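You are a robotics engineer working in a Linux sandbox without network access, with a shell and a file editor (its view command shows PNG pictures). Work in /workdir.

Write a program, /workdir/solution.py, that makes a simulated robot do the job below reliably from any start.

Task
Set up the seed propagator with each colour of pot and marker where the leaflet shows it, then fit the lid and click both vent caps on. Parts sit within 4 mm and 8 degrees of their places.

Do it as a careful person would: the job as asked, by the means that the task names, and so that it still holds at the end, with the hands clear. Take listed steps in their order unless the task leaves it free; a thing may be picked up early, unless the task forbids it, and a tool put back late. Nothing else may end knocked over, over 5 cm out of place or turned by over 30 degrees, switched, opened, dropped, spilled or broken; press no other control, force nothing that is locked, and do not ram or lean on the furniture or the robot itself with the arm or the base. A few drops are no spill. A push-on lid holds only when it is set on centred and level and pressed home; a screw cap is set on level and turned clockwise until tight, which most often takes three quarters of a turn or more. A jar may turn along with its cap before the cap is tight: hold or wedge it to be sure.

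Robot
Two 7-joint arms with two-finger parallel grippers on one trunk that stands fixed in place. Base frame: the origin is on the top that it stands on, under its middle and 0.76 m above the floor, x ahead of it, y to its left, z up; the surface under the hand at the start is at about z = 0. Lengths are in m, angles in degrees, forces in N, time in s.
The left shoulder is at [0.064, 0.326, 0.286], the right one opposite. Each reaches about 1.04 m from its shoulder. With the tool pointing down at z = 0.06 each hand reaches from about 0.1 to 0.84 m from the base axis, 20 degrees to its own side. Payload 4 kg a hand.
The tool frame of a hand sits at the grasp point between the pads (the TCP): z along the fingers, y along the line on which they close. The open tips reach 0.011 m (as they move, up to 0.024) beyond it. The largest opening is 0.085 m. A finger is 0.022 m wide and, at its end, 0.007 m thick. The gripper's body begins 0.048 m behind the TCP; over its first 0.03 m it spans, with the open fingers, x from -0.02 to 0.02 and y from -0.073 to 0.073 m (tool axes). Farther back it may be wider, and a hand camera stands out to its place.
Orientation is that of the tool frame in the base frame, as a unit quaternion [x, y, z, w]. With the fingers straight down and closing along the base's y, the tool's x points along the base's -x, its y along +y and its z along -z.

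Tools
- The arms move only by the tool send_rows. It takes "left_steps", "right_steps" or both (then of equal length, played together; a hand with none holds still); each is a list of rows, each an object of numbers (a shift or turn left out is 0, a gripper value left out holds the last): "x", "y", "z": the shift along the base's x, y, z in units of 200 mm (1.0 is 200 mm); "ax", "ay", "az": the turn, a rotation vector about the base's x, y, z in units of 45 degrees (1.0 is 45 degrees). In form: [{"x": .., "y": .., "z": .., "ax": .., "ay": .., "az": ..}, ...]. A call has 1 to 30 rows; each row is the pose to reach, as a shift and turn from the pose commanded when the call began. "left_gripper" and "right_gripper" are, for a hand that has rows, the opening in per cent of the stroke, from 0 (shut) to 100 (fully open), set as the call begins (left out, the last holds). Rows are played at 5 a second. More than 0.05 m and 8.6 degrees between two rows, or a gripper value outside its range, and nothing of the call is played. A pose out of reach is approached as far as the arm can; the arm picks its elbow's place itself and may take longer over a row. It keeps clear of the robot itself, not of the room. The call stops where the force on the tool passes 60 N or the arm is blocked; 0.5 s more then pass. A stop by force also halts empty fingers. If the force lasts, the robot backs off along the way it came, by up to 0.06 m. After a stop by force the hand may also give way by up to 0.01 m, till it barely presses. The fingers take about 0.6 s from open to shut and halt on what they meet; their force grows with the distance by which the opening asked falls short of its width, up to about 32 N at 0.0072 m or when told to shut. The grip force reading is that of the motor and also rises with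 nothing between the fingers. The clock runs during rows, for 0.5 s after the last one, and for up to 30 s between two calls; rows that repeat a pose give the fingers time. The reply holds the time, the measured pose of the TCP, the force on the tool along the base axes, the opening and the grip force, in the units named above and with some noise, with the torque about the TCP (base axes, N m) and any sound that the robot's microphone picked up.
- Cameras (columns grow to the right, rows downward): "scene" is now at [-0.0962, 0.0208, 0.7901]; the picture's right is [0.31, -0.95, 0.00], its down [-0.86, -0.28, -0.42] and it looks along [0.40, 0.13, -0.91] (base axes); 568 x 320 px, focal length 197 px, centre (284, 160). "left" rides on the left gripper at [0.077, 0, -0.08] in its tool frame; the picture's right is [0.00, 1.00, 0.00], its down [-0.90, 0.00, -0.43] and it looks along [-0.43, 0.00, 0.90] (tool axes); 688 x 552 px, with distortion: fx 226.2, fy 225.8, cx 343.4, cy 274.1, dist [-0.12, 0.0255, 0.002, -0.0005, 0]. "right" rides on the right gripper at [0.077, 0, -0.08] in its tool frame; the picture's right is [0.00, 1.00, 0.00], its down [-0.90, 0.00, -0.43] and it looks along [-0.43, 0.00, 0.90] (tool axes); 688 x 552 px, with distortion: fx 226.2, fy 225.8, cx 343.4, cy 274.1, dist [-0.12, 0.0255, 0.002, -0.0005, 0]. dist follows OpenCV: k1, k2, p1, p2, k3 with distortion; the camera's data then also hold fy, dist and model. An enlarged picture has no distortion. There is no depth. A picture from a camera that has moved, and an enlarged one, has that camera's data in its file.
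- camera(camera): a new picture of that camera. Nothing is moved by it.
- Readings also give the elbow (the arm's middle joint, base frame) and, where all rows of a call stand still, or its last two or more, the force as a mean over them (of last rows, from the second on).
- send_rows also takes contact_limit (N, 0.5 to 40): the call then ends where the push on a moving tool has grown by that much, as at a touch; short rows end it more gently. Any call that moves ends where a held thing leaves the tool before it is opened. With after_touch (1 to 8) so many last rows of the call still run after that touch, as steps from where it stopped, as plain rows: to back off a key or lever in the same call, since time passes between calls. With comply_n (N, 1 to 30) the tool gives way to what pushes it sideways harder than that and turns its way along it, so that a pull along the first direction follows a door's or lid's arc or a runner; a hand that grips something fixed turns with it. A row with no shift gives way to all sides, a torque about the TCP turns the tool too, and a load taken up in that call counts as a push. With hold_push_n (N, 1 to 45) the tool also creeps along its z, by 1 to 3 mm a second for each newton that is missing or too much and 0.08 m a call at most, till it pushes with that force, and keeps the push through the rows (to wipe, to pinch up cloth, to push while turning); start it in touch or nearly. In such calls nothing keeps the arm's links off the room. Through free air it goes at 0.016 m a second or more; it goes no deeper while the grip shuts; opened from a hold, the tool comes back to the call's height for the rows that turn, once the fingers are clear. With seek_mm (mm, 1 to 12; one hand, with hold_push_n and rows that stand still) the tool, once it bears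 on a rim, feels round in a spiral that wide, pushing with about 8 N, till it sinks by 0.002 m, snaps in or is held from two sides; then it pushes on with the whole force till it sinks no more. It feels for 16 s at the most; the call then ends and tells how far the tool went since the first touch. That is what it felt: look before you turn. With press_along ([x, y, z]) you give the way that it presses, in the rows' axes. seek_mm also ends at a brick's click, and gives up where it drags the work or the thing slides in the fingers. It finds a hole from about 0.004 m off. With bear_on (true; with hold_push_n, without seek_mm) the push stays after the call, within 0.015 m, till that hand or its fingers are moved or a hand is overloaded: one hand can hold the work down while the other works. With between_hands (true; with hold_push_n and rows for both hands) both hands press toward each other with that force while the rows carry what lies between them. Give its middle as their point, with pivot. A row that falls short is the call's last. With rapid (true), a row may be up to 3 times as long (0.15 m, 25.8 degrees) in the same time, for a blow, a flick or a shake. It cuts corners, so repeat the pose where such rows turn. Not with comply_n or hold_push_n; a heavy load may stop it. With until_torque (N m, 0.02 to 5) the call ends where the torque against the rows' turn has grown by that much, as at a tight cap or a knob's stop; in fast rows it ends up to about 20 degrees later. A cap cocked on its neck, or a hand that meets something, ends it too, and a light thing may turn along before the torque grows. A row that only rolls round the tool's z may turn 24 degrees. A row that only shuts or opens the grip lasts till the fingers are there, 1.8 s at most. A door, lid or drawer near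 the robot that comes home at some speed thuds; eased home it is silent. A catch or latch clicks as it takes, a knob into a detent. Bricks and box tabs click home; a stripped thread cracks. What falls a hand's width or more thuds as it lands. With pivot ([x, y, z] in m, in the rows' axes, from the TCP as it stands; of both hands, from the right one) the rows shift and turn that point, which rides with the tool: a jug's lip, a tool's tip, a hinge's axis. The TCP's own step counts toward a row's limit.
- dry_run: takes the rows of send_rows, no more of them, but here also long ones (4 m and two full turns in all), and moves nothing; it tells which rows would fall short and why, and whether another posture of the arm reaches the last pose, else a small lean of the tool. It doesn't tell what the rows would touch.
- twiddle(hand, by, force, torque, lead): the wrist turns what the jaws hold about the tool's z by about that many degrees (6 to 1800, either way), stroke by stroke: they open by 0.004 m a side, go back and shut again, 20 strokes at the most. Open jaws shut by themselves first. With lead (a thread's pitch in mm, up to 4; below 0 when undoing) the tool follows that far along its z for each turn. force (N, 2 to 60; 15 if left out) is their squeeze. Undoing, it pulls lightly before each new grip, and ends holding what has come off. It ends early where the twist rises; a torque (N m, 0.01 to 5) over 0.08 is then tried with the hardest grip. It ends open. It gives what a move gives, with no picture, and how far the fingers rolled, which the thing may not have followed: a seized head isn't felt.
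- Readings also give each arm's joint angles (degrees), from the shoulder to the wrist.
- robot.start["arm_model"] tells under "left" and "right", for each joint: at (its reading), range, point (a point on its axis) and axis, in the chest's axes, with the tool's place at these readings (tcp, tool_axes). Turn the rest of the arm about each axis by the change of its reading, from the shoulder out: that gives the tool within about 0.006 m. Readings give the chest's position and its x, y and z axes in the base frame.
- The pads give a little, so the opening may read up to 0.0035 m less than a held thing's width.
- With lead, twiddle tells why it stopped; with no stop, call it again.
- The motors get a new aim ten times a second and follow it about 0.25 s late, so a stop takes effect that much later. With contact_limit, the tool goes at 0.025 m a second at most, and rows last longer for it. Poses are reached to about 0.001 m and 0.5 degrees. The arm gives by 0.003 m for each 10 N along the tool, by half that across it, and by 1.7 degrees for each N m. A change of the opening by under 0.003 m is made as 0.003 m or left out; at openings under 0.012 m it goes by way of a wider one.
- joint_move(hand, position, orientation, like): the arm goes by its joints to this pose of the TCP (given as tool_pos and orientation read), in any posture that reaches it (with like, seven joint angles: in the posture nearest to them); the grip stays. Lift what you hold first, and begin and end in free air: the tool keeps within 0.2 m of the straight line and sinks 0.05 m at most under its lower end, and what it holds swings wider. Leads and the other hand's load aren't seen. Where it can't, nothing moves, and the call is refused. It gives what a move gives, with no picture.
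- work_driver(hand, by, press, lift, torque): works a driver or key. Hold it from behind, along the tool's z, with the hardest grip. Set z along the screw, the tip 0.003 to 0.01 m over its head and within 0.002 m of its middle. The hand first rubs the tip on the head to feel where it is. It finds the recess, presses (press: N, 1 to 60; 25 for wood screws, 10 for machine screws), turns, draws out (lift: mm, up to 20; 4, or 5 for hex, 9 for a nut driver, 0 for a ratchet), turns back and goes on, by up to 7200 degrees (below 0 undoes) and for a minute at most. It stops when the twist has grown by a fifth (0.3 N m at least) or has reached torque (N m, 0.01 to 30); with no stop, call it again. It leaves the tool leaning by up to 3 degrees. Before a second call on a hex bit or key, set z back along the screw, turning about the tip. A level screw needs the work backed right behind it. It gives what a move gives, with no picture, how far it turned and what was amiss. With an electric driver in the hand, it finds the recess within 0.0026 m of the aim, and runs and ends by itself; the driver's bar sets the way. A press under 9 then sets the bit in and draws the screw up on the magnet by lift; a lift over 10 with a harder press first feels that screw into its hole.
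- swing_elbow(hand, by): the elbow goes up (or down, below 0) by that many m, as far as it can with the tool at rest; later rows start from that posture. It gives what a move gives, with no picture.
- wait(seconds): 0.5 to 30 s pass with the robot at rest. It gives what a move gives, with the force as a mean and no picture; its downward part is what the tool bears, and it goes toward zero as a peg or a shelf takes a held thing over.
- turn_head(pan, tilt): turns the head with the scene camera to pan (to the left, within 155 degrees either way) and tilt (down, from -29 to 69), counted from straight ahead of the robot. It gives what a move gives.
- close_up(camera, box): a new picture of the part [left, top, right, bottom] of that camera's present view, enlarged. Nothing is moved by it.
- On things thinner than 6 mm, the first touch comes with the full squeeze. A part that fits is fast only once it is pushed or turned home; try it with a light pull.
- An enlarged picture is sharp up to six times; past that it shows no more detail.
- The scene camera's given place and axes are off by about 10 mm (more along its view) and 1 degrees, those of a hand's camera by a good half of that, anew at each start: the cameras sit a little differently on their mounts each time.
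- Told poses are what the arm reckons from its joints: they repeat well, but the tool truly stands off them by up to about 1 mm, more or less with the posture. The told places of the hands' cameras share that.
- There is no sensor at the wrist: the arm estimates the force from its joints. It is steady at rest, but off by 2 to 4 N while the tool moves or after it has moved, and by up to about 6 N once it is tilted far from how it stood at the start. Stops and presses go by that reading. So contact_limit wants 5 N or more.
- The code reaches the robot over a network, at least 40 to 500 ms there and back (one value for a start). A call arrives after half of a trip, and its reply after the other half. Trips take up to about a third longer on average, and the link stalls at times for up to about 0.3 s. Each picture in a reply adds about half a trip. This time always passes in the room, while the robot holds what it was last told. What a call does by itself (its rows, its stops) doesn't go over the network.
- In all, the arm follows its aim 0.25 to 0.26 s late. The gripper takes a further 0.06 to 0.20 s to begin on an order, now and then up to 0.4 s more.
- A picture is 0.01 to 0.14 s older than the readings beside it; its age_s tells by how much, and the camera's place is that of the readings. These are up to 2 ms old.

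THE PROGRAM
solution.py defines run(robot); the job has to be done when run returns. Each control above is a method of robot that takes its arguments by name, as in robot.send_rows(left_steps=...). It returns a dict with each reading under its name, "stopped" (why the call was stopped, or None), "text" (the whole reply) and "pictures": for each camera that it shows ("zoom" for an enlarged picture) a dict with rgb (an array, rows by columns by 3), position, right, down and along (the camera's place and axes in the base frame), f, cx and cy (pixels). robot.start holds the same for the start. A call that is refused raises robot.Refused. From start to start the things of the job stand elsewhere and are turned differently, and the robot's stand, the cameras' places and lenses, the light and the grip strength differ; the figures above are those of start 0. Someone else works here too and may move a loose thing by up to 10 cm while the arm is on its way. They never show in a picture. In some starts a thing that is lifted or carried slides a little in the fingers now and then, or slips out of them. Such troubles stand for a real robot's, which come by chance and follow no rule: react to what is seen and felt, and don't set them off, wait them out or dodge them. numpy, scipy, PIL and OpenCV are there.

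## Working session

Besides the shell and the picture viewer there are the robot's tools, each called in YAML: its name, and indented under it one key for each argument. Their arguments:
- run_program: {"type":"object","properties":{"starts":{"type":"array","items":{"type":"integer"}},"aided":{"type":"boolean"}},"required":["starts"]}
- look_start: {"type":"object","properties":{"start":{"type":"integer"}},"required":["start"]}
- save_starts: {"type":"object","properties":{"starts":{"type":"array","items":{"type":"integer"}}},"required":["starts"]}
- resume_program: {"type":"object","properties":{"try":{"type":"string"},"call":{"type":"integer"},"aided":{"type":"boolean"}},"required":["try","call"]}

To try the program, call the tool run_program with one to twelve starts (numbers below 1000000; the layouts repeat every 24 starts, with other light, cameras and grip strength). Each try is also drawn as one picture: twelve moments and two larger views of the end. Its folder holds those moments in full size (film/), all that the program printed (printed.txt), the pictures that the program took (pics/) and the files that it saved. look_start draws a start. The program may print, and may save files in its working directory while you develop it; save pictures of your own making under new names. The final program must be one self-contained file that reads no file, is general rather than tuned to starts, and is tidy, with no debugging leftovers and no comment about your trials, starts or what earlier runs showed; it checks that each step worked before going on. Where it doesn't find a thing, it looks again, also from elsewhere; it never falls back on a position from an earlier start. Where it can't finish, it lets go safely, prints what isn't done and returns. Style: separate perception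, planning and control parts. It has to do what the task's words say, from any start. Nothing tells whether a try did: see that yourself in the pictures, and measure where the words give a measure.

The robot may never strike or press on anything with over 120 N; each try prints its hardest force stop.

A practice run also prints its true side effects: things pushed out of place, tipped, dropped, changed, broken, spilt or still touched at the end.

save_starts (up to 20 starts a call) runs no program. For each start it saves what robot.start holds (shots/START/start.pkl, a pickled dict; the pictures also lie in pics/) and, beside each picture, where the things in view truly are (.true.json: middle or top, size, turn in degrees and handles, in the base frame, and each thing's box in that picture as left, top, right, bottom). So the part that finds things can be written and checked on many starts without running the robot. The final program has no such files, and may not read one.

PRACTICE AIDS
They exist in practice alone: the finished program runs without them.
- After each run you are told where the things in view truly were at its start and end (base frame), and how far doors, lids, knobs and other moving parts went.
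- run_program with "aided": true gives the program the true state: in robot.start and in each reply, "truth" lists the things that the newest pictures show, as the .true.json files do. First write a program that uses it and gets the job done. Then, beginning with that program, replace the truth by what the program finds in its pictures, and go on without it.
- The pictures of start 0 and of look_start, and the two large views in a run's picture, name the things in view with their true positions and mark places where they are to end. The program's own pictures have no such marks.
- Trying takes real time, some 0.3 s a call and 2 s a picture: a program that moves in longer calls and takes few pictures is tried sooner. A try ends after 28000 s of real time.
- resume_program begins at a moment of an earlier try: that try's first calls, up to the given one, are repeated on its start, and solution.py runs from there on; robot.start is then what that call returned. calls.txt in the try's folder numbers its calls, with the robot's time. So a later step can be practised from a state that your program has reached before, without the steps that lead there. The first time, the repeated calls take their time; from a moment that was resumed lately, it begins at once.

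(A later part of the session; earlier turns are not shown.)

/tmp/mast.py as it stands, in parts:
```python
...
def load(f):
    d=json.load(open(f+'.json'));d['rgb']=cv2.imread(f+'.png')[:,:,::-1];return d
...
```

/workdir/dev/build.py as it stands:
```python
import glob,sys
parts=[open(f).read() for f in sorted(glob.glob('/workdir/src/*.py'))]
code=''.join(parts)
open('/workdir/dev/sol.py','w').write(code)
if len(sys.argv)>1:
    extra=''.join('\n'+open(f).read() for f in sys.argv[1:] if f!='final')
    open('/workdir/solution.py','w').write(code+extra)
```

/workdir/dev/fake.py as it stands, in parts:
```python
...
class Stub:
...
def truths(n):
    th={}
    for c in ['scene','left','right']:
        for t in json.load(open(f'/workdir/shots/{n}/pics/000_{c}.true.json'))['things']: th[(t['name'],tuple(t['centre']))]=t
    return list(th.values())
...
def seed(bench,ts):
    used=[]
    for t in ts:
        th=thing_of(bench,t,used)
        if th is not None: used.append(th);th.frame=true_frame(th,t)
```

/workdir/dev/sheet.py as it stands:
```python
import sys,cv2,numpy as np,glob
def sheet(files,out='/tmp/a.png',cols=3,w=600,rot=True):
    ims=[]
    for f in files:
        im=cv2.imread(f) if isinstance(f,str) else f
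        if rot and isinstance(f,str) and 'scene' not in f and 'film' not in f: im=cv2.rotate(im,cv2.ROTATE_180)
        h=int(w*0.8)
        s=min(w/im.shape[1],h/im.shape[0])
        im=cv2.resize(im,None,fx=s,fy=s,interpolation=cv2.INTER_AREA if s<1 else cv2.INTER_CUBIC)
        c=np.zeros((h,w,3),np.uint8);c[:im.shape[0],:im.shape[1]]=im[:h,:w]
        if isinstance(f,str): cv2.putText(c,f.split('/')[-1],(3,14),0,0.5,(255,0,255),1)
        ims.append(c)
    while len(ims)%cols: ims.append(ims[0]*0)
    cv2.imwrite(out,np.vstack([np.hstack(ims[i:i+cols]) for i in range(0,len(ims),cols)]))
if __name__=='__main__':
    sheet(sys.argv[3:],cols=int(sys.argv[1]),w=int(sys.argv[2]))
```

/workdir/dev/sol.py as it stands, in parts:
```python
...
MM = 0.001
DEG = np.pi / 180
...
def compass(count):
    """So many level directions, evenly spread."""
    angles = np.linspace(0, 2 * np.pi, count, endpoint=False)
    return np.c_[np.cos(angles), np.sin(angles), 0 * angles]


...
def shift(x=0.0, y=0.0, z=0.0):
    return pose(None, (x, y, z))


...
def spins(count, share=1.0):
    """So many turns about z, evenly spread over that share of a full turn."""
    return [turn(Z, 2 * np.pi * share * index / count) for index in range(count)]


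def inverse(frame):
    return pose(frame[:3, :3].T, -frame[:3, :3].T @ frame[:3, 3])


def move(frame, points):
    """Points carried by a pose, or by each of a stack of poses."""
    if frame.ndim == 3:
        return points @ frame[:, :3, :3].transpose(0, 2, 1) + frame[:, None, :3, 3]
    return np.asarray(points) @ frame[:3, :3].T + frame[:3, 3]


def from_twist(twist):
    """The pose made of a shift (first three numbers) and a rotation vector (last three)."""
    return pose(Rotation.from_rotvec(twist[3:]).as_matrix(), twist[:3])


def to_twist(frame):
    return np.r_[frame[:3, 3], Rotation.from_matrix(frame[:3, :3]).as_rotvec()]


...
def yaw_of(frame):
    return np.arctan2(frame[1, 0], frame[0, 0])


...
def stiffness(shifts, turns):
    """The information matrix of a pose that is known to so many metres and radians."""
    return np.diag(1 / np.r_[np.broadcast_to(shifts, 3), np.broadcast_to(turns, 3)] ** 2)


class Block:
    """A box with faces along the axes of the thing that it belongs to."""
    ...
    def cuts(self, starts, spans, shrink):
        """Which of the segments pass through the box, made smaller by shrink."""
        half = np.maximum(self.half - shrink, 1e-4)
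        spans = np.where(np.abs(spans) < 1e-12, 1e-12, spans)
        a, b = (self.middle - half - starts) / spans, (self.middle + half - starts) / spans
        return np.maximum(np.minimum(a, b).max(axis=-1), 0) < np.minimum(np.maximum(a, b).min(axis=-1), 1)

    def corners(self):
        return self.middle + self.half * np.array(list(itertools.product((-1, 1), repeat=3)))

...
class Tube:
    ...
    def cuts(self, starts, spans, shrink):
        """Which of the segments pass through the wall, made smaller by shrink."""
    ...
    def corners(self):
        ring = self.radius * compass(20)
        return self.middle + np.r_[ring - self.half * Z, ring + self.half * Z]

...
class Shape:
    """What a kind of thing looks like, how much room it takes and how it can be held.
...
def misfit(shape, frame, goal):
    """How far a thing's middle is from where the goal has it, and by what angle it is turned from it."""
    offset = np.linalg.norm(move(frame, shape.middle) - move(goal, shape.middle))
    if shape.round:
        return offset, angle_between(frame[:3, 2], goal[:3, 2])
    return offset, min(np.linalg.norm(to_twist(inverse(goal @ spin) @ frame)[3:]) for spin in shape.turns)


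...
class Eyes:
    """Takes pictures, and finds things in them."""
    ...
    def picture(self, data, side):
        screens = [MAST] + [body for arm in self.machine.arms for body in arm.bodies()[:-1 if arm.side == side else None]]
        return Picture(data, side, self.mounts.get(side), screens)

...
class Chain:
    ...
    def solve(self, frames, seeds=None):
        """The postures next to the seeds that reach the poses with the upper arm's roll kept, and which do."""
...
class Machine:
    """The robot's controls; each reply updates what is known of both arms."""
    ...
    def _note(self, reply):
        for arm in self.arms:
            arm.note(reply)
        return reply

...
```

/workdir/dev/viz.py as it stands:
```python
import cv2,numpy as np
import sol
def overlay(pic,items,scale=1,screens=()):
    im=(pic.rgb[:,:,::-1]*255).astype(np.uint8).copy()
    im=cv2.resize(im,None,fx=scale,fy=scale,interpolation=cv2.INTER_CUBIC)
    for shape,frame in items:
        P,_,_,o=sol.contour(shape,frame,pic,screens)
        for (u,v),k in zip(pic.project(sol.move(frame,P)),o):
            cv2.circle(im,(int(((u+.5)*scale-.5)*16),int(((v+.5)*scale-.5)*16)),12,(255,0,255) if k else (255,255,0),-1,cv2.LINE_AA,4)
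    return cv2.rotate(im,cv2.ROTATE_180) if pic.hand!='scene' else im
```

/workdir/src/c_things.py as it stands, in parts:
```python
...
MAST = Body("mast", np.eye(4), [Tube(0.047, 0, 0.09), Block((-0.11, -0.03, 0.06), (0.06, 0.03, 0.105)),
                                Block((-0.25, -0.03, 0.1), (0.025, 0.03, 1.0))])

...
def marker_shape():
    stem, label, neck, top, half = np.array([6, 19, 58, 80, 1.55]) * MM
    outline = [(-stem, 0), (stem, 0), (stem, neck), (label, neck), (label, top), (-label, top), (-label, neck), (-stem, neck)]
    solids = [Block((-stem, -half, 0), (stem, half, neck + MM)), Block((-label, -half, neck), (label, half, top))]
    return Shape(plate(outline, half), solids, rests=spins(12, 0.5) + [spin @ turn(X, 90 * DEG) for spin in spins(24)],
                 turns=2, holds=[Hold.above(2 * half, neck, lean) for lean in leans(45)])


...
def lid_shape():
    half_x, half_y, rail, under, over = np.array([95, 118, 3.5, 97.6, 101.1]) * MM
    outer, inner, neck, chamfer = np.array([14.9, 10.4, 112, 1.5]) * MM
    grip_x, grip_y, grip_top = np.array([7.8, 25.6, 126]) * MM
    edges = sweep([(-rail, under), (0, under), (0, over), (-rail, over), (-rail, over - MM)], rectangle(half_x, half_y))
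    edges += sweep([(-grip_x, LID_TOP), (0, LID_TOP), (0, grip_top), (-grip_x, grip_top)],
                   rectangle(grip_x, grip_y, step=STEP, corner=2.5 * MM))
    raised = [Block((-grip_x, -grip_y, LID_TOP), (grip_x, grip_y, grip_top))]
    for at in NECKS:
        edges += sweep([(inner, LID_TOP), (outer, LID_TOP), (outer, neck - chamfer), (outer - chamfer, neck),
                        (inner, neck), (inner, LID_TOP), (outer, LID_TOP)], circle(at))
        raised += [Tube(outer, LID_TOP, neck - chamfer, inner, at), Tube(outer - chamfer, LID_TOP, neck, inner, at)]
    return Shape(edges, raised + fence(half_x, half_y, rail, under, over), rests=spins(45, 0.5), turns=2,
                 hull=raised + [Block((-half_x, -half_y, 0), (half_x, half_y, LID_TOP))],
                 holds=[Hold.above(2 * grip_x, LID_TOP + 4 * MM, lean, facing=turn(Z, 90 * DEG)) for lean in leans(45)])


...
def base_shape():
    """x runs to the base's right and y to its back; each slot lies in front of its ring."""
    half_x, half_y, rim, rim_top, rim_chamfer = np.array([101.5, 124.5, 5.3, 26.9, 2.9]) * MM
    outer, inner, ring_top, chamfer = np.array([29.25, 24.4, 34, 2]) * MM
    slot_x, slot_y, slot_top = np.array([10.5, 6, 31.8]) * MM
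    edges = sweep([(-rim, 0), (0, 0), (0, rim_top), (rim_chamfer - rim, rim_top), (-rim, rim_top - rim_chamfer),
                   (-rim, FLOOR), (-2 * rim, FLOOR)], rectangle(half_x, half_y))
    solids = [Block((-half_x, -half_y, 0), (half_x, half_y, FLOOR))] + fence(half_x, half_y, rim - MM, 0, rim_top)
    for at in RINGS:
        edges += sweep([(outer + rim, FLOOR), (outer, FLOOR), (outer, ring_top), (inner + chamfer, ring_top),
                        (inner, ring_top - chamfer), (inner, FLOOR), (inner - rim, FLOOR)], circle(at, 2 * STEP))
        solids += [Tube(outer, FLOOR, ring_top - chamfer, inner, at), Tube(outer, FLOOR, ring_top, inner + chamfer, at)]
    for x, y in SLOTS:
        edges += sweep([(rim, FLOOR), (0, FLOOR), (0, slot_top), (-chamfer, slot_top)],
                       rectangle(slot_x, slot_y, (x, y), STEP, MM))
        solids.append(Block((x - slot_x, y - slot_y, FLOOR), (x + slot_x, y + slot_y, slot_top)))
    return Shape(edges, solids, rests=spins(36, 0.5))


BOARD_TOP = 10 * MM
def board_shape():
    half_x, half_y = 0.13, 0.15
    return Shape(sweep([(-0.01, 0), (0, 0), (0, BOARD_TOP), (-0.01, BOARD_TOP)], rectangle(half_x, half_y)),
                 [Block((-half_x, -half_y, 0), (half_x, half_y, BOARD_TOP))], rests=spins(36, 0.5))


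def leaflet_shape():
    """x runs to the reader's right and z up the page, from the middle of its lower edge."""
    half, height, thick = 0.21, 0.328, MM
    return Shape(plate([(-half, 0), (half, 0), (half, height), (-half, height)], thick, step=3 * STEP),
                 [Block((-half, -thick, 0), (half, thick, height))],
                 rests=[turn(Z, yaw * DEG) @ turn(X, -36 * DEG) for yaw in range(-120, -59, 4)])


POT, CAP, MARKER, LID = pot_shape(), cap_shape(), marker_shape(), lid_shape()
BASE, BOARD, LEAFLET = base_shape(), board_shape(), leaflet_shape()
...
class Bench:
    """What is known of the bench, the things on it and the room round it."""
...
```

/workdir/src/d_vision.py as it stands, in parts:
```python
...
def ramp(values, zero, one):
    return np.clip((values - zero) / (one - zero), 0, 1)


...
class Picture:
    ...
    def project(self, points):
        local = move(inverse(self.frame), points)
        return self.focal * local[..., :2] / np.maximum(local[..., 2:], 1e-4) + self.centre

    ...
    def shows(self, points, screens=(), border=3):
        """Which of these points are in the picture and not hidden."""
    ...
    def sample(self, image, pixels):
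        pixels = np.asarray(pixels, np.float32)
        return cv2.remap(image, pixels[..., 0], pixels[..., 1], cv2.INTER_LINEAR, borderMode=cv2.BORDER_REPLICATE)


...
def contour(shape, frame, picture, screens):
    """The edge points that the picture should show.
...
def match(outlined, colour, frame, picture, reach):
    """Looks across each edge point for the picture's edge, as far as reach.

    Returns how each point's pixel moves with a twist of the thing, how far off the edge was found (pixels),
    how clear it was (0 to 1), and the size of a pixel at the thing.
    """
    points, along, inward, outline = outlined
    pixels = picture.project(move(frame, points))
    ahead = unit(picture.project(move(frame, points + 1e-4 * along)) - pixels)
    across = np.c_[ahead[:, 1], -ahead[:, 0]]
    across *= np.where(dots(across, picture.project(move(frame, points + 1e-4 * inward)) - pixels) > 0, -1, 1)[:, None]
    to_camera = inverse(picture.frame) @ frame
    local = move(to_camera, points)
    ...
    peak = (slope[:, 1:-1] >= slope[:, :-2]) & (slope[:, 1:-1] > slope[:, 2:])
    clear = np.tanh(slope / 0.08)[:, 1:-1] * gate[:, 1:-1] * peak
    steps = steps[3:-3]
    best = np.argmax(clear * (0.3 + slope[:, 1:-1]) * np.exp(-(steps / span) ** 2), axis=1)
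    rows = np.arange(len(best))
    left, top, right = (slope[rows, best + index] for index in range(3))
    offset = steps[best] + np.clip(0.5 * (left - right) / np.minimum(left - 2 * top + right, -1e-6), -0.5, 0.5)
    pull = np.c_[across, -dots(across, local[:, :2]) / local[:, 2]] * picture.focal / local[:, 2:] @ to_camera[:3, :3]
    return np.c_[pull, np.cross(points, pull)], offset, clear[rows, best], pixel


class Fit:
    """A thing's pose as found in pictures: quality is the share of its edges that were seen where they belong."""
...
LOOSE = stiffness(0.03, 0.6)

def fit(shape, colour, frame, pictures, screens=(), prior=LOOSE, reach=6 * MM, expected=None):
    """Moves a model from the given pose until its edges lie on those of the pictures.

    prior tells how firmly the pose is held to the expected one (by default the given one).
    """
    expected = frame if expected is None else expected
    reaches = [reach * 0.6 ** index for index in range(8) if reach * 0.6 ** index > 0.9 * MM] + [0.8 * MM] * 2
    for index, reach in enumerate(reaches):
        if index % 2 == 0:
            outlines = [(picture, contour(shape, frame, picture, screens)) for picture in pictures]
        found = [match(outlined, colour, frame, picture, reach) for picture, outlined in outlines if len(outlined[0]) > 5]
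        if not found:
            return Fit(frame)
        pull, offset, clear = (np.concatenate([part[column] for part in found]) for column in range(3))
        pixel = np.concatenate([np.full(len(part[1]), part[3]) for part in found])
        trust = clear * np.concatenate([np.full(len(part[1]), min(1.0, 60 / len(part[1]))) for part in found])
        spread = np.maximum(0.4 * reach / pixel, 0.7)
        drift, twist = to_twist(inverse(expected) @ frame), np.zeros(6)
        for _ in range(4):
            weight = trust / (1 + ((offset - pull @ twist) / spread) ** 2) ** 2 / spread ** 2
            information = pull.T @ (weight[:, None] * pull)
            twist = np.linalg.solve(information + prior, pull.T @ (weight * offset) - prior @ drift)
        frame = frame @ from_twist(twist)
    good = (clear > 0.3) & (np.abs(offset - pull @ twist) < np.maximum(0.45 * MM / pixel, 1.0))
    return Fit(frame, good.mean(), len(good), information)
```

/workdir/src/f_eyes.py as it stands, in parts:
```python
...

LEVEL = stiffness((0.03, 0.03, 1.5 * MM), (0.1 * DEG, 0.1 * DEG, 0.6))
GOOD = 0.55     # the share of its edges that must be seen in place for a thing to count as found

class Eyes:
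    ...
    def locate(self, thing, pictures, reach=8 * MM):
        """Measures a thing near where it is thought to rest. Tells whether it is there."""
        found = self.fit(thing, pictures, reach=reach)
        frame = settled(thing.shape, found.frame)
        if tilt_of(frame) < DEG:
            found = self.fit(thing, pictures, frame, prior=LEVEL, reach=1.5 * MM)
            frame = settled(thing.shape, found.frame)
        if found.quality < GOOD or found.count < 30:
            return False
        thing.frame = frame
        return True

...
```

View /workdir/runs/009_start0/film.png

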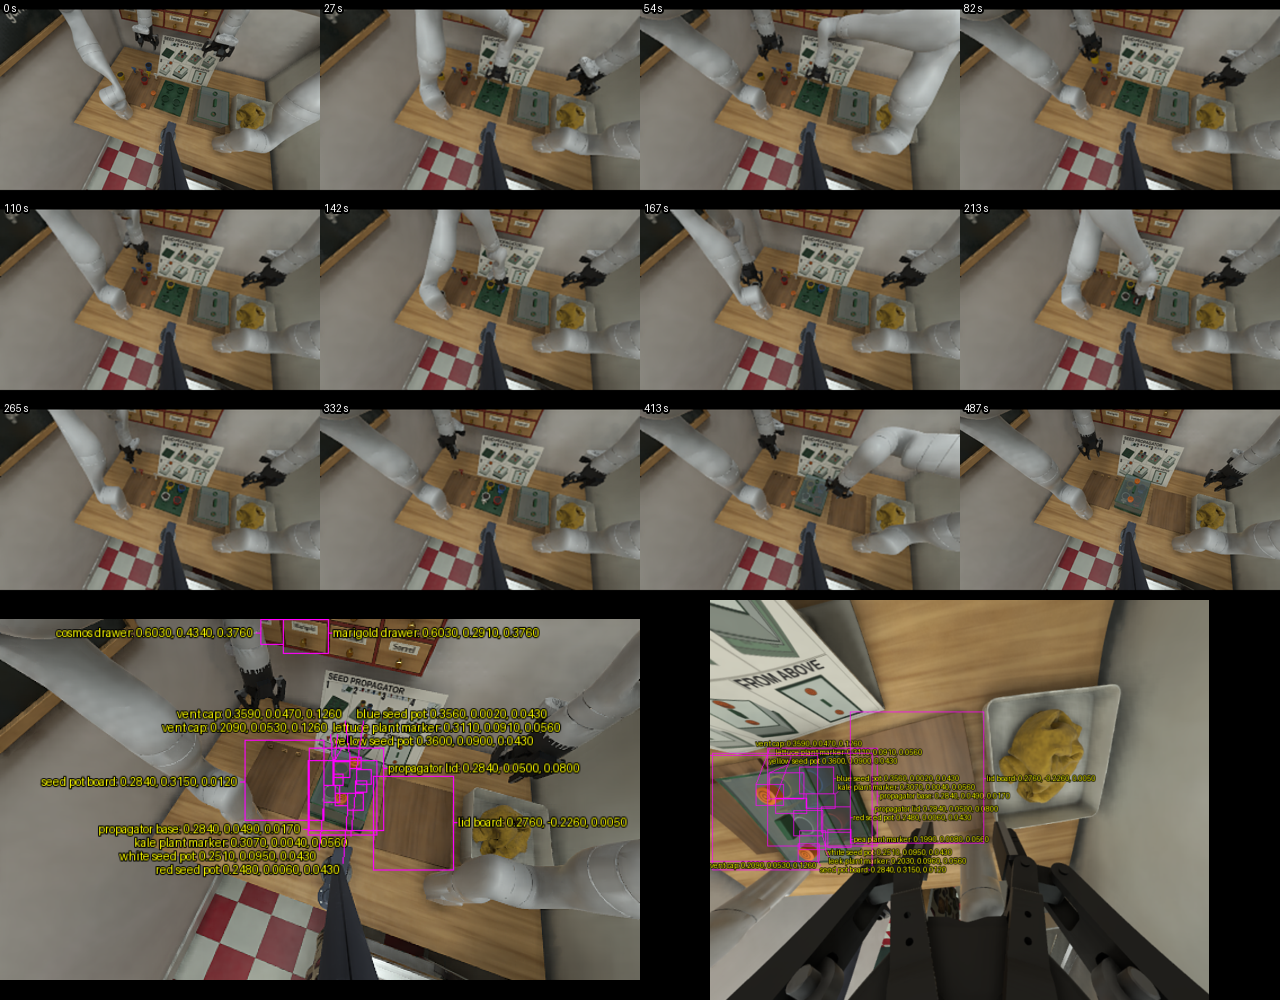

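```bash
cd /workdir
ls runs/009_start0/pics | head -8; ls runs/009_start0/pics | wc -l; sed -n 1,12p runs/009_start0/calls.txt | cut -c1-200
python3 - <<'E'
p='src/d_vision.py';s=open(p).read()
a=s.index('def fit(')
s=s[:a]+'''def fit(shape, colour, frame, pictures, screens=(), prior=LOOSE, reach=6 * MM, expected=None):
    """Moves a model from the given pose until its edges lie on those of the pictures.

    prior tells how firmly the pose is held to the expected one (by default the given one). Blur may swell
    or shrink all outlines alike; that is a seventh unknown.
    """
    expected = frame if expected is None else expected
    prior = np.pad(prior, (0, 1)) + np.diag([0] * 6 + [1 / 0.25 ** 2])
    reaches = [reach * 0.6 ** index for index in range(8) if reach * 0.6 ** index > 0.9 * MM] + [0.8 * MM] * 2
    for index, reach in enumerate(reaches):
        if index % 2 == 0:
            outlines = [(picture, contour(shape, frame, picture, screens)) for picture in pictures]
        found = [match(outlined, colour, frame, picture, reach) for picture, outlined in outlines if len(outlined[0]) > 5]
        if not found:
            return Fit(frame)
        pull, offset, clear = (np.concatenate([part[column] for part in found]) for column in range(3))
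        pixel = np.concatenate([np.full(len(part[1]), part[3]) for part in found])
        trust = clear * np.concatenate([np.full(len(part[1]), min(1.0, 60 / len(part[1]))) for part in found])
        spread = np.maximum(0.4 * reach / pixel, 0.7)
        drift, change = np.r_[to_twist(inverse(expected) @ frame), 0], np.zeros(7)
        for _ in range(4):
            weight = trust / (1 + ((offset - pull @ change) / spread) ** 2) ** 2 / spread ** 2
            information = pull.T @ (weight[:, None] * pull)
            change = np.linalg.solve(information + prior, pull.T @ (weight * offset) - prior @ drift)
        frame = frame @ from_twist(change[:6])
    good = (clear > 0.3) & (np.abs(offset - pull @ change) < np.maximum(0.45 * MM / pixel, 1.0))
    return Fit(frame, good.mean(), len(good), information[:6, :6])
'''
s=s.replace("    return np.c_[pull, np.cross(points, pull)], offset","    return np.c_[pull, np.cross(points, pull), outline], offset")
s=s.replace("Returns how each point's pixel moves with a twist of the thing, how far off the edge was found (pixels),\n    how clear it was (0 to 1), and the size of a pixel at the thing.","Returns how each point's pixel moves with a twist of the thing and with a swelling of its outline, how far\n    off the edge was found (pixels), how clear it was (0 to 1), and the size of a pixel at the thing.")
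open(p,'w').write(s)
p='src/c_things.py';s=open(p).read()
s=s.replace("[6, 19, 58, 80, 1.55]","[6, 19, 58, 80, 1.5]")
open(p,'w').write(s)
E
cat > src/e_search.py <<'E'


class Plan:
    """A picture laid flat on a level plane above the bench, in square cells."""

    def __init__(self, picture, height, cell):
        self.picture, self.height, self.cell = picture, height, cell
        self.corner = np.array([-0.2, -0.95])
        xs, ys = np.meshgrid(np.arange(self.corner[0], 0.8, cell), np.arange(self.corner[1], 0.85, cell))
        self.points = np.dstack([xs, ys, np.full_like(xs, height)])
        self.pixels = picture.project(self.points)

    def colour(self, name):
        return self.picture.sample(self.picture.colour(name), self.pixels)

    def seen(self, screens, explained=()):
        """1 where the plane is in view and the line of sight does not go on to an explained thing, else 0."""
        stride, eye = max(int(round(6 * MM / self.cell)), 1), self.picture.eye
        coarse = self.points[stride // 2::stride, stride // 2::stride]
        points = coarse.reshape(-1, 3)
        seen = self.picture.shows(points, screens)
        for body in explained:
            seen[seen] = ~body.cuts(eye + (points[seen] - eye) * eye[2] / (eye[2] - self.height), eye, shrink=-3 * MM)
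        seen = seen.reshape(coarse.shape[:2]).astype(np.float32)
        return cv2.resize(seen, self.points.shape[1::-1], interpolation=cv2.INTER_NEAREST)

    def cells(self, points):
        """Where the lines of sight through these points meet the plane, in cells."""
        eye = self.picture.eye
        scale = (eye[2] - self.height) / np.maximum(eye[2] - points[:, 2:], 0.05)
        return (eye[:2] + (points[:, :2] - eye[:2]) * scale - self.corner) / self.cell

    def stencil(self, shape, frame):
        """Masks of a thing's colour, of what lies round it and of its soil, and the cell of their first corner."""
        outlines = [self.cells(move(frame, solid.corners())) for solid in shape.solids]
        rim = int(np.clip(shape.reach / 6, 6 * MM, 14 * MM) / self.cell) + 1
        first = np.floor(np.concatenate(outlines).min(axis=0)).astype(int) - rim
        size = np.ceil(np.concatenate(outlines).max(axis=0)).astype(int) + rim + 1 - first
        inside, soil = np.zeros((2, size[1], size[0]), np.uint8)
        layers = [(inside, outline) for outline in outlines]
        if shape.soil is not None and move(inverse(frame), self.picture.eye)[2] > 2 * shape.soil[1]:
            layers.append((soil, self.cells(move(frame, shape.soil[0] * compass(16) + (shape.soil[1] + 4 * MM) * Z))))
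        for mask, outline in layers:
            cv2.fillConvexPoly(mask, cv2.convexHull(np.round(16 * (outline - first)).astype(np.int32)), 1, shift=4)
        around = cv2.dilate(inside, cv2.getStructuringElement(cv2.MORPH_ELLIPSE, (2 * rim + 1,) * 2))
        inside &= 1 - soil
        around &= 1 - cv2.dilate(inside, np.ones((3, 3), np.uint8))
        return np.array([inside, around, soil], np.float32), first


def stencil_scores(stencil, first, layers, slack):
    """How well a stencil suits the layers (colour, soil, seen) at each shift of up to slack cells."""
    low, high = first - slack, first + stencil.shape[:0:-1] + slack
    if np.any(low < 0) or np.any(high > layers.shape[:0:-1]):
        return np.zeros((1, 1))
    colour, soil, seen = layers[:, low[1]:high[1], low[0]:high[0]]
    shown = [cv2.matchTemplate(seen, mask, cv2.TM_CCORR) + 1e-3 for mask in stencil]
    inside, around, dark = (cv2.matchTemplate(layer, mask, cv2.TM_CCORR) / area
                            for layer, mask, area in zip((colour, colour, soil), stencil, shown))
    share = ramp(shown[0] / (stencil[0].sum() + 1), 0.25, 0.6) * ramp(shown[1] / (stencil[1].sum() + 1), 0.2, 0.5)
    return (inside - around) * share * (1 - (1 - dark) * np.minimum(shown[2] / shown[0], 0.6))


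def search(shape, colour, picture, screens, explained, ends, most=4):
    """Places between the bench's ends where the picture may show a shape, best first, each with its likeliest poses."""
    height = np.median(np.concatenate([move(shape.rests[0], solid.corners())[:, 2] for solid in shape.solids]))
    plan = Plan(picture, min(height, 0.11) + BOARD_TOP / 2, np.clip(shape.reach / 50, 2 * MM, 4 * MM))
    if picture.eye[2] < plan.height + 0.05:
        return []
    seen = plan.seen(screens, explained)
    layers = np.array([plan.colour(colour) * seen, plan.colour("soil") * seen, seen])
    slack, near = int(0.045 / plan.cell), int(max(shape.reach, 0.06) / plan.cell)
    found = []
    for spot in itertools.product(np.arange(0.02, 0.65, 0.08), np.arange(ends[0] + 0.04, ends[1], 0.08)):
        col, row = ((spot - plan.corner) / plan.cell).astype(int)
        if layers[0, max(row - near, 0):row + near, max(col - near, 0):col + near].sum() * plan.cell ** 2 < (shape.reach / 6) ** 2:
            continue
        for rest in shape.rests:
            frame = shift(*spot, BOARD_TOP / 2) @ rest
            scores = stencil_scores(*plan.stencil(shape, frame), layers, slack)
            row, col = np.unravel_index(np.argmax(scores), scores.shape)
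            found.append((scores[row, col], shift((col - slack) * plan.cell, (row - slack) * plan.cell) @ frame))
    found = [entry for entry in sorted(found, key=lambda entry: -entry[0]) if entry[0] > 0.15]
    places = []
    while found and len(places) < most:
        middle = move(found[0][1], shape.middle)
        here = [np.linalg.norm(move(frame, shape.middle) - middle) < shape.reach * 0.7 for _, frame in found]
        places.append([entry for entry, close in zip(found, here) if close][:4])
        found = [entry for entry, close in zip(found, here) if not close]
    return places
E
python3 dev/build.py
cat > dev/t_search.py <<'E'
from fake import *
import time,sys
np.set_printoptions(precision=0,suppress=True,linewidth=200)
for n in map(int,sys.argv[2:]):
    st=Stub(n);m=Machine(st);b=Bench();tb=Bench();seed(tb,truths(n));E=Eyes(m,b)
    for cam in sys.argv[1].split(','):
        pic=E.picture(st.start['pictures'][cam],cam);out=[];t0=time.time()
        for th,tt in zip(b.things,tb.things):
            if th.shape not in (BASE,LEAFLET,LID,BOARD) or th.name=='board 2': continue
            pl=search(th.shape,th.colour,pic,[],[],(-.75,.7))
            s=[]
            for p in pl[:2]:
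                f=max((fit(th.shape,th.colour,fr@sp,[pic],reach=20*MM) for _,fr in p[:2] for sp in (spins(2) if th.shape is BASE else spins(1))),key=lambda f:f.quality)
                e=(move(f.frame,th.shape.middle)-(tt.middle if tt.frame is not None else 0))/MM
                s.append(f"{p[0][0]:.2f}/{f.quality:.2f}{e}"+(f"{misfit(th.shape,f.frame,tt.frame)[1]/DEG:.0f}" if tt.frame is not None else ''))
            out.append(th.name[:3]+' '+' '.join(s))
        print(n,cam,' | '.join(out),round(time.time()-t0))
E
cd dev; (timeout 500 python3 t_search.py scene 0 1 2 3 4 5 6 7 8 9 10 11 > /tmp/p1 & timeout 500 python3 t_search.py scene 12 13 14 15 16 17 18 19 20 21 22 23 > /tmp/p2; wait); cat /tmp/p1 /tmp/p2 | sed 's/  */ /g'
```

```text
000_left.json
000_left.png
000_right.json
000_right.png
000_scene.json
000_scene.png
013_zoom.json
013_zoom.png
134
1 1.4 s joint_move
2 3.6 s joint_move
3 5.7 s joint_move
4 8.1 s joint_move
5 10.4 s joint_move
6 11.8 s joint_move
7 14.0 s joint_move
8 16.2 s joint_move
9 18.4 s joint_move
10 18.4 s close_up
11 22.7 s joint_move
12 22.8 s close_up
0 scene bas | lea | boa | lid 0
1 scene bas 0.93/1.00[-6. -4. -6.]1 0.20/0.39[114. -16. -5.]12 | lea 0.39/0.30[-314. -310. 11.]18 0.35/0.34[-104. -21. 16.]21 | boa 0.46/0.65[276. 167. 9.] 0.16/0.09[169. 50. 10.] | lid 0.38/0.80[-9. -7. 1.]1 0.19/0.19[-50. 206. 4.]85 38
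2 scene bas 0.67/0.96[15. 16. 5.]179 0.19/0.00[156. -35. 5.]175 | lea 0.49/0.73[-341. -417. 26.]18 0.35/0.35[-323. -179. -0.]23 | boa 0.30/0.12[ 440. -108. 9.] 0.26/0.62[338. 35. 7.] | lid 0.27/0.18[ 37. 216. -11.]18 0.20/0.17[128. 297. -5.]79 32
3 scene bas 0.92/1.00[ 11. -17. -6.]180 0.29/0.31[165. -25. -4.]180 | lea 0.63/0.53[ 229. -366. 157.] 0.46/0.36[516. 170. 153.] | boa 0.37/0.55[295. 246. 6.] | lid 0.26/0.47[ 10. -18. 1.]3 0.19/0.17[315. 329. 5.]15 39
4 scene bas 0.89/1.00[ 20. -20. -13.]180 0.24/0.32[144. -16. -2.]179 | lea 0.61/0.87[-13. -26. 7.]15 0.49/0.40[-351. -277. 3.]10 | boa 0.48/0.66[303. 241. 4.] 0.18/0.15[ 461. -321. 8.] | lid 0.22/0.12[ 76. 209. 8.]3 0.21/0.47[ 18. -20. -1.]5 32
5 scene bas | lea | boa | lid 0
6 scene bas 0.91/1.00[ -3. -5. -16.]180 0.21/0.24[139. -2. -1.]180 | lea 0.64/0.42[-43. -8. -9.]7 0.54/0.90[-300. -379. 16.]20 | boa 0.46/0.18[ 26. -35. 3.]179 0.22/0.09[164. -45. 3.]157 | lid 0.25/0.65[-6. -4. -4.]1 0.25/0.23[304. 400. -11.]72 37
7 scene bas 0.88/1.00[19. 3. -8.]180 0.26/0.30[158. 12. 1.]179 | lea 0.53/0.50[-20. 1. 2.]5 0.44/0.22[-22. 218. 14.]5 | boa 0.54/0.66[17. 2. 0.]180 0.17/0.26[183. -1. 5.]177 | lid 0.25/0.50[15. 3. -2.]2 0.20/0.33[ 9. 261. -19.]4 35
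8 scene bas 0.93/0.98[ 5. 7. -2.]179 0.25/0.30[128. 21. -0.]179 | lea 0.74/0.85[541. -56. 149.] 0.51/0.50[ 230. -402. 158.] | boa 0.65/0.61[285. 227. 12.] 0.27/0.15[145. 284. 8.] | lid 0.20/0.13[-63. 184. 2.]84 0.18/0.17[ 47. 134. -4.]9 37
9 scene bas 0.56/0.34[ -9. -40. -0.]180 0.18/0.18[ 103. -105. 10.]5 | lea 0.34/0.08[304. -81. 160.] 0.31/0.38[ 211. -266. 148.] | boa 0.35/0.74[-210. -555. 32.]179 0.24/0.43[ -30. -578. 11.]91 | lid 0.32/0.77[ -7. -9. -10.]1 0.32/0.18[-87. 151. -2.]84 28
10 scene bas | lea | boa | lid 0
11 scene bas 0.96/1.00[12. 4. -9.]1 0.20/0.28[-127. 1. 3.]3 | lea 0.34/0.21[-150. -11. 11.]9 | boa 0.65/0.73[6. 3. 2.]179 0.29/0.14[-80. 123. 1.]111 | lid 0.30/0.27[-40. 230. -5.]75 0.24/0.19[316. 391. -3.]56 31
12 scene bas 0.82/1.00[ 14. -16. -16.]180 0.31/0.34[128. -15. -10.]180 | lea 0.59/0.57[ 544. -131. 147.] 0.47/0.53[ 264. -538. 157.] | boa 0.60/0.53[300. 121. 12.] 0.39/0.32[ 596. -496. 11.] | lid 0.23/0.35[-15. 302. -32.]3 0.19/0.09[336. 433. -8.]61 43
13 scene bas 0.93/0.96[ 2. -17. -14.]180 0.19/0.21[-151. -21. 1.]178 | lea 0.57/0.85[-21. -14. 17.]8 0.37/0.15[-61. 169. 1.]12 | boa 0.36/0.32[288. 250. -1.] | lid 0.23/0.22[-95. 230. -8.]10 0.18/0.13[337. 416. -3.]64 33
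14 scene bas | lea | boa | lid 0
15 scene bas 0.90/0.95[ 25. 21. -11.]180 0.24/0.33[144. 28. 2.]180 | lea 0.35/0.16[ 304. -185. 128.] 0.34/0.25[377. -7. 139.] | boa 0.55/0.78[312. 384. 8.] 0.21/0.19[419. 560. 8.] | lid 0.26/0.77[26. 17. -2.]7 0.25/0.11[313. 454. -6.]68 40
16 scene bas 0.89/0.91[ 6. 32. -21.]178 0.27/0.40[-144. 18. 8.]171 | lea 0.30/0.38[-273. -96. 25.]23 0.26/0.15[-369. -275. 10.]15 | boa 0.58/0.76[11. 22. 7.]85 0.19/0.15[ 48. 169. 15.]170 | lid 0.23/0.17[ 73. 220. 5.]18 0.23/0.20[-19. 322. 1.]71 33
17 scene bas 0.92/1.00[ 5. -2. -18.]180 0.18/0.30[-149. 10. 4.]179 | lea 0.44/0.35[-325. -329. 27.]17 0.38/0.24[-86. -43. 18.]36 | boa 0.46/0.48[311. 257. 2.] 0.16/0.02[213. 130. 9.] | lid 0.35/0.70[ 4. -3. -9.]2 0.23/0.19[-11. 219. -4.]87 35
18 scene bas 0.88/0.99[ 8. 10. -7.]179 0.15/0.26[-144. 13. 6.]179 | lea 0.61/0.71[545. -17. 158.] 0.41/0.38[ 166. -369. 119.] | boa 0.60/0.60[272. 286. -8.] 0.23/0.21[ 459. -293. 15.] | lid 0.20/0.15[ 25. 195. -4.]85 0.20/0.36[12. 5. -6.]2 40
19 scene bas 0.89/1.00[18. -1. -3.]179 0.20/0.26[158. -3. 1.]179 | lea 0.35/0.44[ 221. -439. 177.] 0.31/0.29[ 449. -144. 139.] | boa 0.50/0.26[293. 154. 9.] 0.28/0.34[ 534. -480. 17.] | lid 0.22/0.18[-95. 249. 3.]8 0.20/0.41[18. -4. -1.]2 39
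20 scene bas 0.94/1.00[ -4. -11. -6.]3 0.20/0.20[147. -19. -2.]5 | lea 0.63/0.24[-117. -23. 10.]23 0.58/0.31[-342. -358. 14.]18 | boa 0.61/0.68[-10. -12. 6.]179 0.18/0.03[ -64. -141. 8.]147 | lid 0.51/0.77[ -4. -14. -0.]4 0.26/0.21[368. 408. -13.]19 40
21 scene bas | lea | boa | lid 0
22 scene bas 0.92/1.00[ 10. -12. -7.]180 | lea 0.66/0.42[-21. -15. -12.]5 0.49/0.38[-286. -368. -0.]23 | boa 0.34/0.42[289. 275. 12.] | lid 0.38/0.77[ 6. -12. 7.]1 0.24/0.27[335. 425. -9.]90 38
23 scene bas | lea 0.35/0.10[-289. -345. 4.]16 | boa | lid 0.40/0.81[-12. -5. -9.]1 12
```

```bash
cd /workdir; python3 - <<'E'
p='src/e_search.py';s=open(p).read()
a=s.index('def stencil_scores(')
s=s[:a]+'''def stencil_scores(stencil, first, layers, slack):
    """How well a stencil suits the layers (colour, soil, seen) at each shift of up to slack cells."""
    size = np.array(stencil.shape[:0:-1]) + 2 * slack
    colour, soil, seen = (cv2.getRectSubPix(layer, size.tolist(), (first - slack + (size - 1) / 2).tolist()) for layer in layers)

    def mean(layer, mask):
        area = cv2.matchTemplate(seen, mask, cv2.TM_CCORR) + 0.01
        return cv2.matchTemplate(layer, mask, cv2.TM_CCORR) / area, area / (mask.sum() + 1)

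    (inside, inside_seen), (around, around_seen) = mean(colour, stencil[0]), mean(colour, stencil[1])
    scores = (inside - around) * ramp(inside_seen, 0.25, 0.6) * ramp(around_seen, 0.2, 0.5)
    if stencil[2].any():
        scores *= 1 - (1 - mean(soil, stencil[2])[0]) * min(stencil[2].sum() / stencil[0].sum(), 0.6)
    return scores


def search(shape, colour, picture, screens, explained, region, most=4):
    """Places in a region where the picture may show a shape, best first, each with its likeliest poses."""
    height = np.median(np.concatenate([move(shape.rests[0], solid.corners())[:, 2] for solid in shape.solids]))
    plan = Plan(picture, min(height, 0.11) + BOARD_TOP / 2, np.clip(shape.reach / 45, 2 * MM, 6 * MM))
    if picture.eye[2] < plan.height + 0.05:
        return []
    seen = plan.seen(screens, explained)
    layers = (plan.colour(colour) * seen, plan.colour("soil") * seen, seen)
    counts = np.ceil(np.ptp(region, axis=0) / np.clip(1.3 * shape.reach, 0.08, 0.2)).astype(int)
    tile = np.ptp(region, axis=0) / counts
    slack, near = (tile / 2 / plan.cell + 1).astype(int), int((tile.max() + shape.reach) / 2 / plan.cell)
    found = []
    for spot in region[0] + tile * (np.array(list(np.ndindex(*counts))) + 0.5):
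        col, row = ((spot - plan.corner) / plan.cell).astype(int)
        if layers[0][max(row - near, 0):row + near, max(col - near, 0):col + near].sum() * plan.cell ** 2 < (shape.reach / 6) ** 2:
            continue
        for rest in shape.rests:
            frame = shift(*spot, BOARD_TOP / 2) @ rest
            scores = stencil_scores(*plan.stencil(shape, frame), layers, slack)
            row, col = np.unravel_index(np.argmax(scores), scores.shape)
            found.append((scores[row, col], shift(*((col, row) - slack) * plan.cell) @ frame))
    found = [frame for score, frame in sorted(found, key=lambda entry: -entry[0]) if score > 0.13]
    places = []
    while found and len(places) < most:
        here = np.linalg.norm(move(np.array(found), shape.middle[None])[:, 0] - move(found[0], shape.middle), axis=1) < 0.7 * shape.reach
        places.append(list(itertools.compress(found, here))[:4])
        found = list(itertools.compress(found, ~here))
    return places


def bench_ends(picture, screens):
    """How far to the right and to the left the picture shows the wood of the bench's top to go on."""
    plan = Plan(picture, 0.0, 5 * MM)
    seen = plan.seen(screens) * (plan.points[..., 0] > 0) * (plan.points[..., 0] < 0.64)
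    wooden = (plan.colour("wood") * seen).sum(axis=1) > np.maximum(0.2 * seen.sum(axis=1), 8)
    ys, ends = plan.points[:, 0, 1], []
    for side in (-1, 1):
        outward = np.flatnonzero(side * ys > 0.48)[::side]
        ends.append(ys[outward[np.argmin(np.r_[wooden[outward][:-1], False])]] - side * 0.01)
    return ends
'''
open(p,'w').write(s)
p='src/c_things.py';s=open(p).read()
s=s.replace("rests=spins(45, 0.5), turns=2","rests=spins(36, 0.5), turns=2").replace("return Shape(edges, solids, rests=spins(36, 0.5))","return Shape(edges, solids, rests=spins(24, 0.5))").replace("BOARD_TOP))], rests=spins(36, 0.5))","BOARD_TOP))], rests=spins(24, 0.5), turns=2)")
s=s.replace("range(-120, -59, 4)","range(-110, -69, 5)")
s=s.replace("Block((-0.25, -0.03, 0.1), (0.025, 0.03, 1.0))","Block((-0.2, -0.03, 0.1), (0.025, 0.03, 0.7))")
open(p,'w').write(s)
p='src/f_eyes.py';s=open(p).read()
s=s.replace('''LEVEL = stiffness((0.03, 0.03, 1.5 * MM), (0.1 * DEG, 0.1 * DEG, 0.6))
''','''def grounded(frame, sideways=0.03, upward=1.5 * MM, tilt=0.1 * DEG, yaw=0.6):
    """The prior for a thing at this pose that can slide and turn on a level top, but hardly rise or tip."""
    axes = np.kron(np.eye(2), frame[:3, :3])
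    return axes.T @ stiffness((sideways, sideways, upward), (tilt, tilt, yaw)) @ axes


''').replace("prior=LEVEL,","prior=grounded(frame),")
open(p,'w').write(s)
E
python3 dev/build.py
cat > /tmp/t_leaf.py <<'E'
import sys;sys.path.insert(0,'/workdir/dev')
from fake import *
from viz import overlay
from sheet import sheet
import time
np.set_printoptions(precision=1,suppress=True,linewidth=200)
ims=[]
for n in (0,1,2,24):
    o=pickle.load(open(f'/workdir/runs/006_start{n}/out.pkl','rb'))
    m=Machine(Stub(n%24));b=Bench();E=Eyes(m,b)
    for i in (0,1,2):
        m._note(o[i]);side='right' if i==0 else 'left';pic=E.picture(o[i]['pictures'][side],side)
        print(n,i,'ends',np.array(bench_ends(pic,[]))*1000)
    m._note(o[3]);pic=E.picture(o[3]['pictures']['left'],'left');z=E.picture(o[4]['pictures']['zoom'],'left')
    t=[t for t in o[3]['truth'] if t['name']=='leaflet'][0];t0=time.time()
    pl=search(LEAFLET,'white',pic,[],[],np.array([(.5,-.5),(.62,.5)]))
    for p in pl[:2]:
        for fr in p[:2]:
            f=fit(LEAFLET,'white',shift(z=-.005)@fr,[pic],prior=grounded(fr,upward=3*MM,tilt=.5*DEG),reach=30*MM)
            print(n,(move(fr,LEAFLET.middle)-t['centre'])/MM,(move(f.frame,LEAFLET.middle)-t['centre'])/MM,round(yaw_of(f.frame)/DEG,1),t['yaw'],round(f.quality,2),f.count,round(time.time()-t0,1))
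    f=fit(LEAFLET,'white',shift(z=-.005)@pl[0][0],[pic],prior=grounded(pl[0][0],upward=3*MM,tilt=.5*DEG),reach=30*MM)
    if n<2:
        ims.append(overlay(pic,[(LEAFLET,f.frame)]));ims.append(cv2.rotate(cv2.cvtColor((pic.colour('white')*255).astype(np.uint8),cv2.COLOR_GRAY2BGR),cv2.ROTATE_180))
        xs,zs=np.meshgrid(np.arange(-.21,.21,.0005),np.arange(.328,0,-.0005))
        r=(z.sample(z.rgb,z.project(move(f.frame,np.dstack([xs,0*xs-.001,zs]))))*255).astype(np.uint8)[:,:,::-1].copy()
        for x in range(-200,201,50): cv2.line(r,(2*(x+210),0),(2*(x+210),655),(255,0,255),1)
        for zz in range(0,328,50): cv2.line(r,(0,2*(328-zz)),(839,2*(328-zz)),(255,0,255),1)
        ims.append(r)
sheet(ims,'/tmp/a.png',3,660)
E
python3 /tmp/t_leaf.py
```

```text
0 0 ends [-645.  635.]
0 1 ends [-475.  640.]
0 2 ends [-475.  470.]
0 [-30.5 -42.8   5.3] [-29.9 -57.2   1. ] -112.1 -88.0 0.04 239 0.3
0 [-24.6 -60.5   5.3] [-28.3 -68.2   1.3] -107.5 -88.0 0.03 243 0.3
0 [  70.1 -325.7    5.3] [  69.4 -332.4    0.4] -77.9 -88.0 0.04 256 0.4
1 0 ends [-795.  520.]
1 1 ends [-940.  480.]
1 2 ends [-500.  500.]
1 [-33.5 -38.2   5.3] [-30.  -51.1  -0.1] -113.3 -89.0 0.04 236 0.3
1 [-21.7 -20.4   5.3] [-12.5 -24.8  -0.3] -88.2 -89.0 0.31 248 0.3
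1 [ 49.4 427.    5.3] [ 51.9 405.4   0.8] -105.8 -89.0 0.02 256 0.3
1 [ 55.3 427.    5.3] [ 60.7 418.7   0.5] -102.0 -89.0 0.02 256 0.4
2 0 ends [-590.  705.]
2 1 ends [-940.  670.]
2 2 ends [-475.  710.]
2 [-16.7 -22.2   5.3] [-7.7 -7.   2.8] -90.9 -91.0 0.49 248 0.3
2 [-28.5 -10.3   5.3] [-13.7  -1.3   2.5] -93.2 -91.0 0.26 248 0.3
2 [  12.9 -275.5    5.3] [  11.7 -283.7    1.9] -80.3 -91.0 0.1 256 0.3
2 [  18.8 -275.5    5.3] [  11.2 -283.6    1.4] -78.6 -91.0 0.09 256 0.4
24 0 ends [-650.  670.]
24 1 ends [-790.  640.]
24 2 ends [-475.  470.]
24 [-24.6 -25.    5.3] [-22.7 -41.7  -0.8] -112.8 -88.0 0.05 243 0.3
24 [-18.7 -42.8   5.3] [-19.5 -51.7   0.2] -107.0 -88.0 0.03 248 0.3
24 [ 70.1 252.    5.3] [ 73.4 257.4  -0.6] -72.5 -88.0 0.09 256 0.3
24 [ 70.1 434.2   5.3] [ 77.5 444.6  -0.4] -107.9 -88.0 0.02 256 0.3
```

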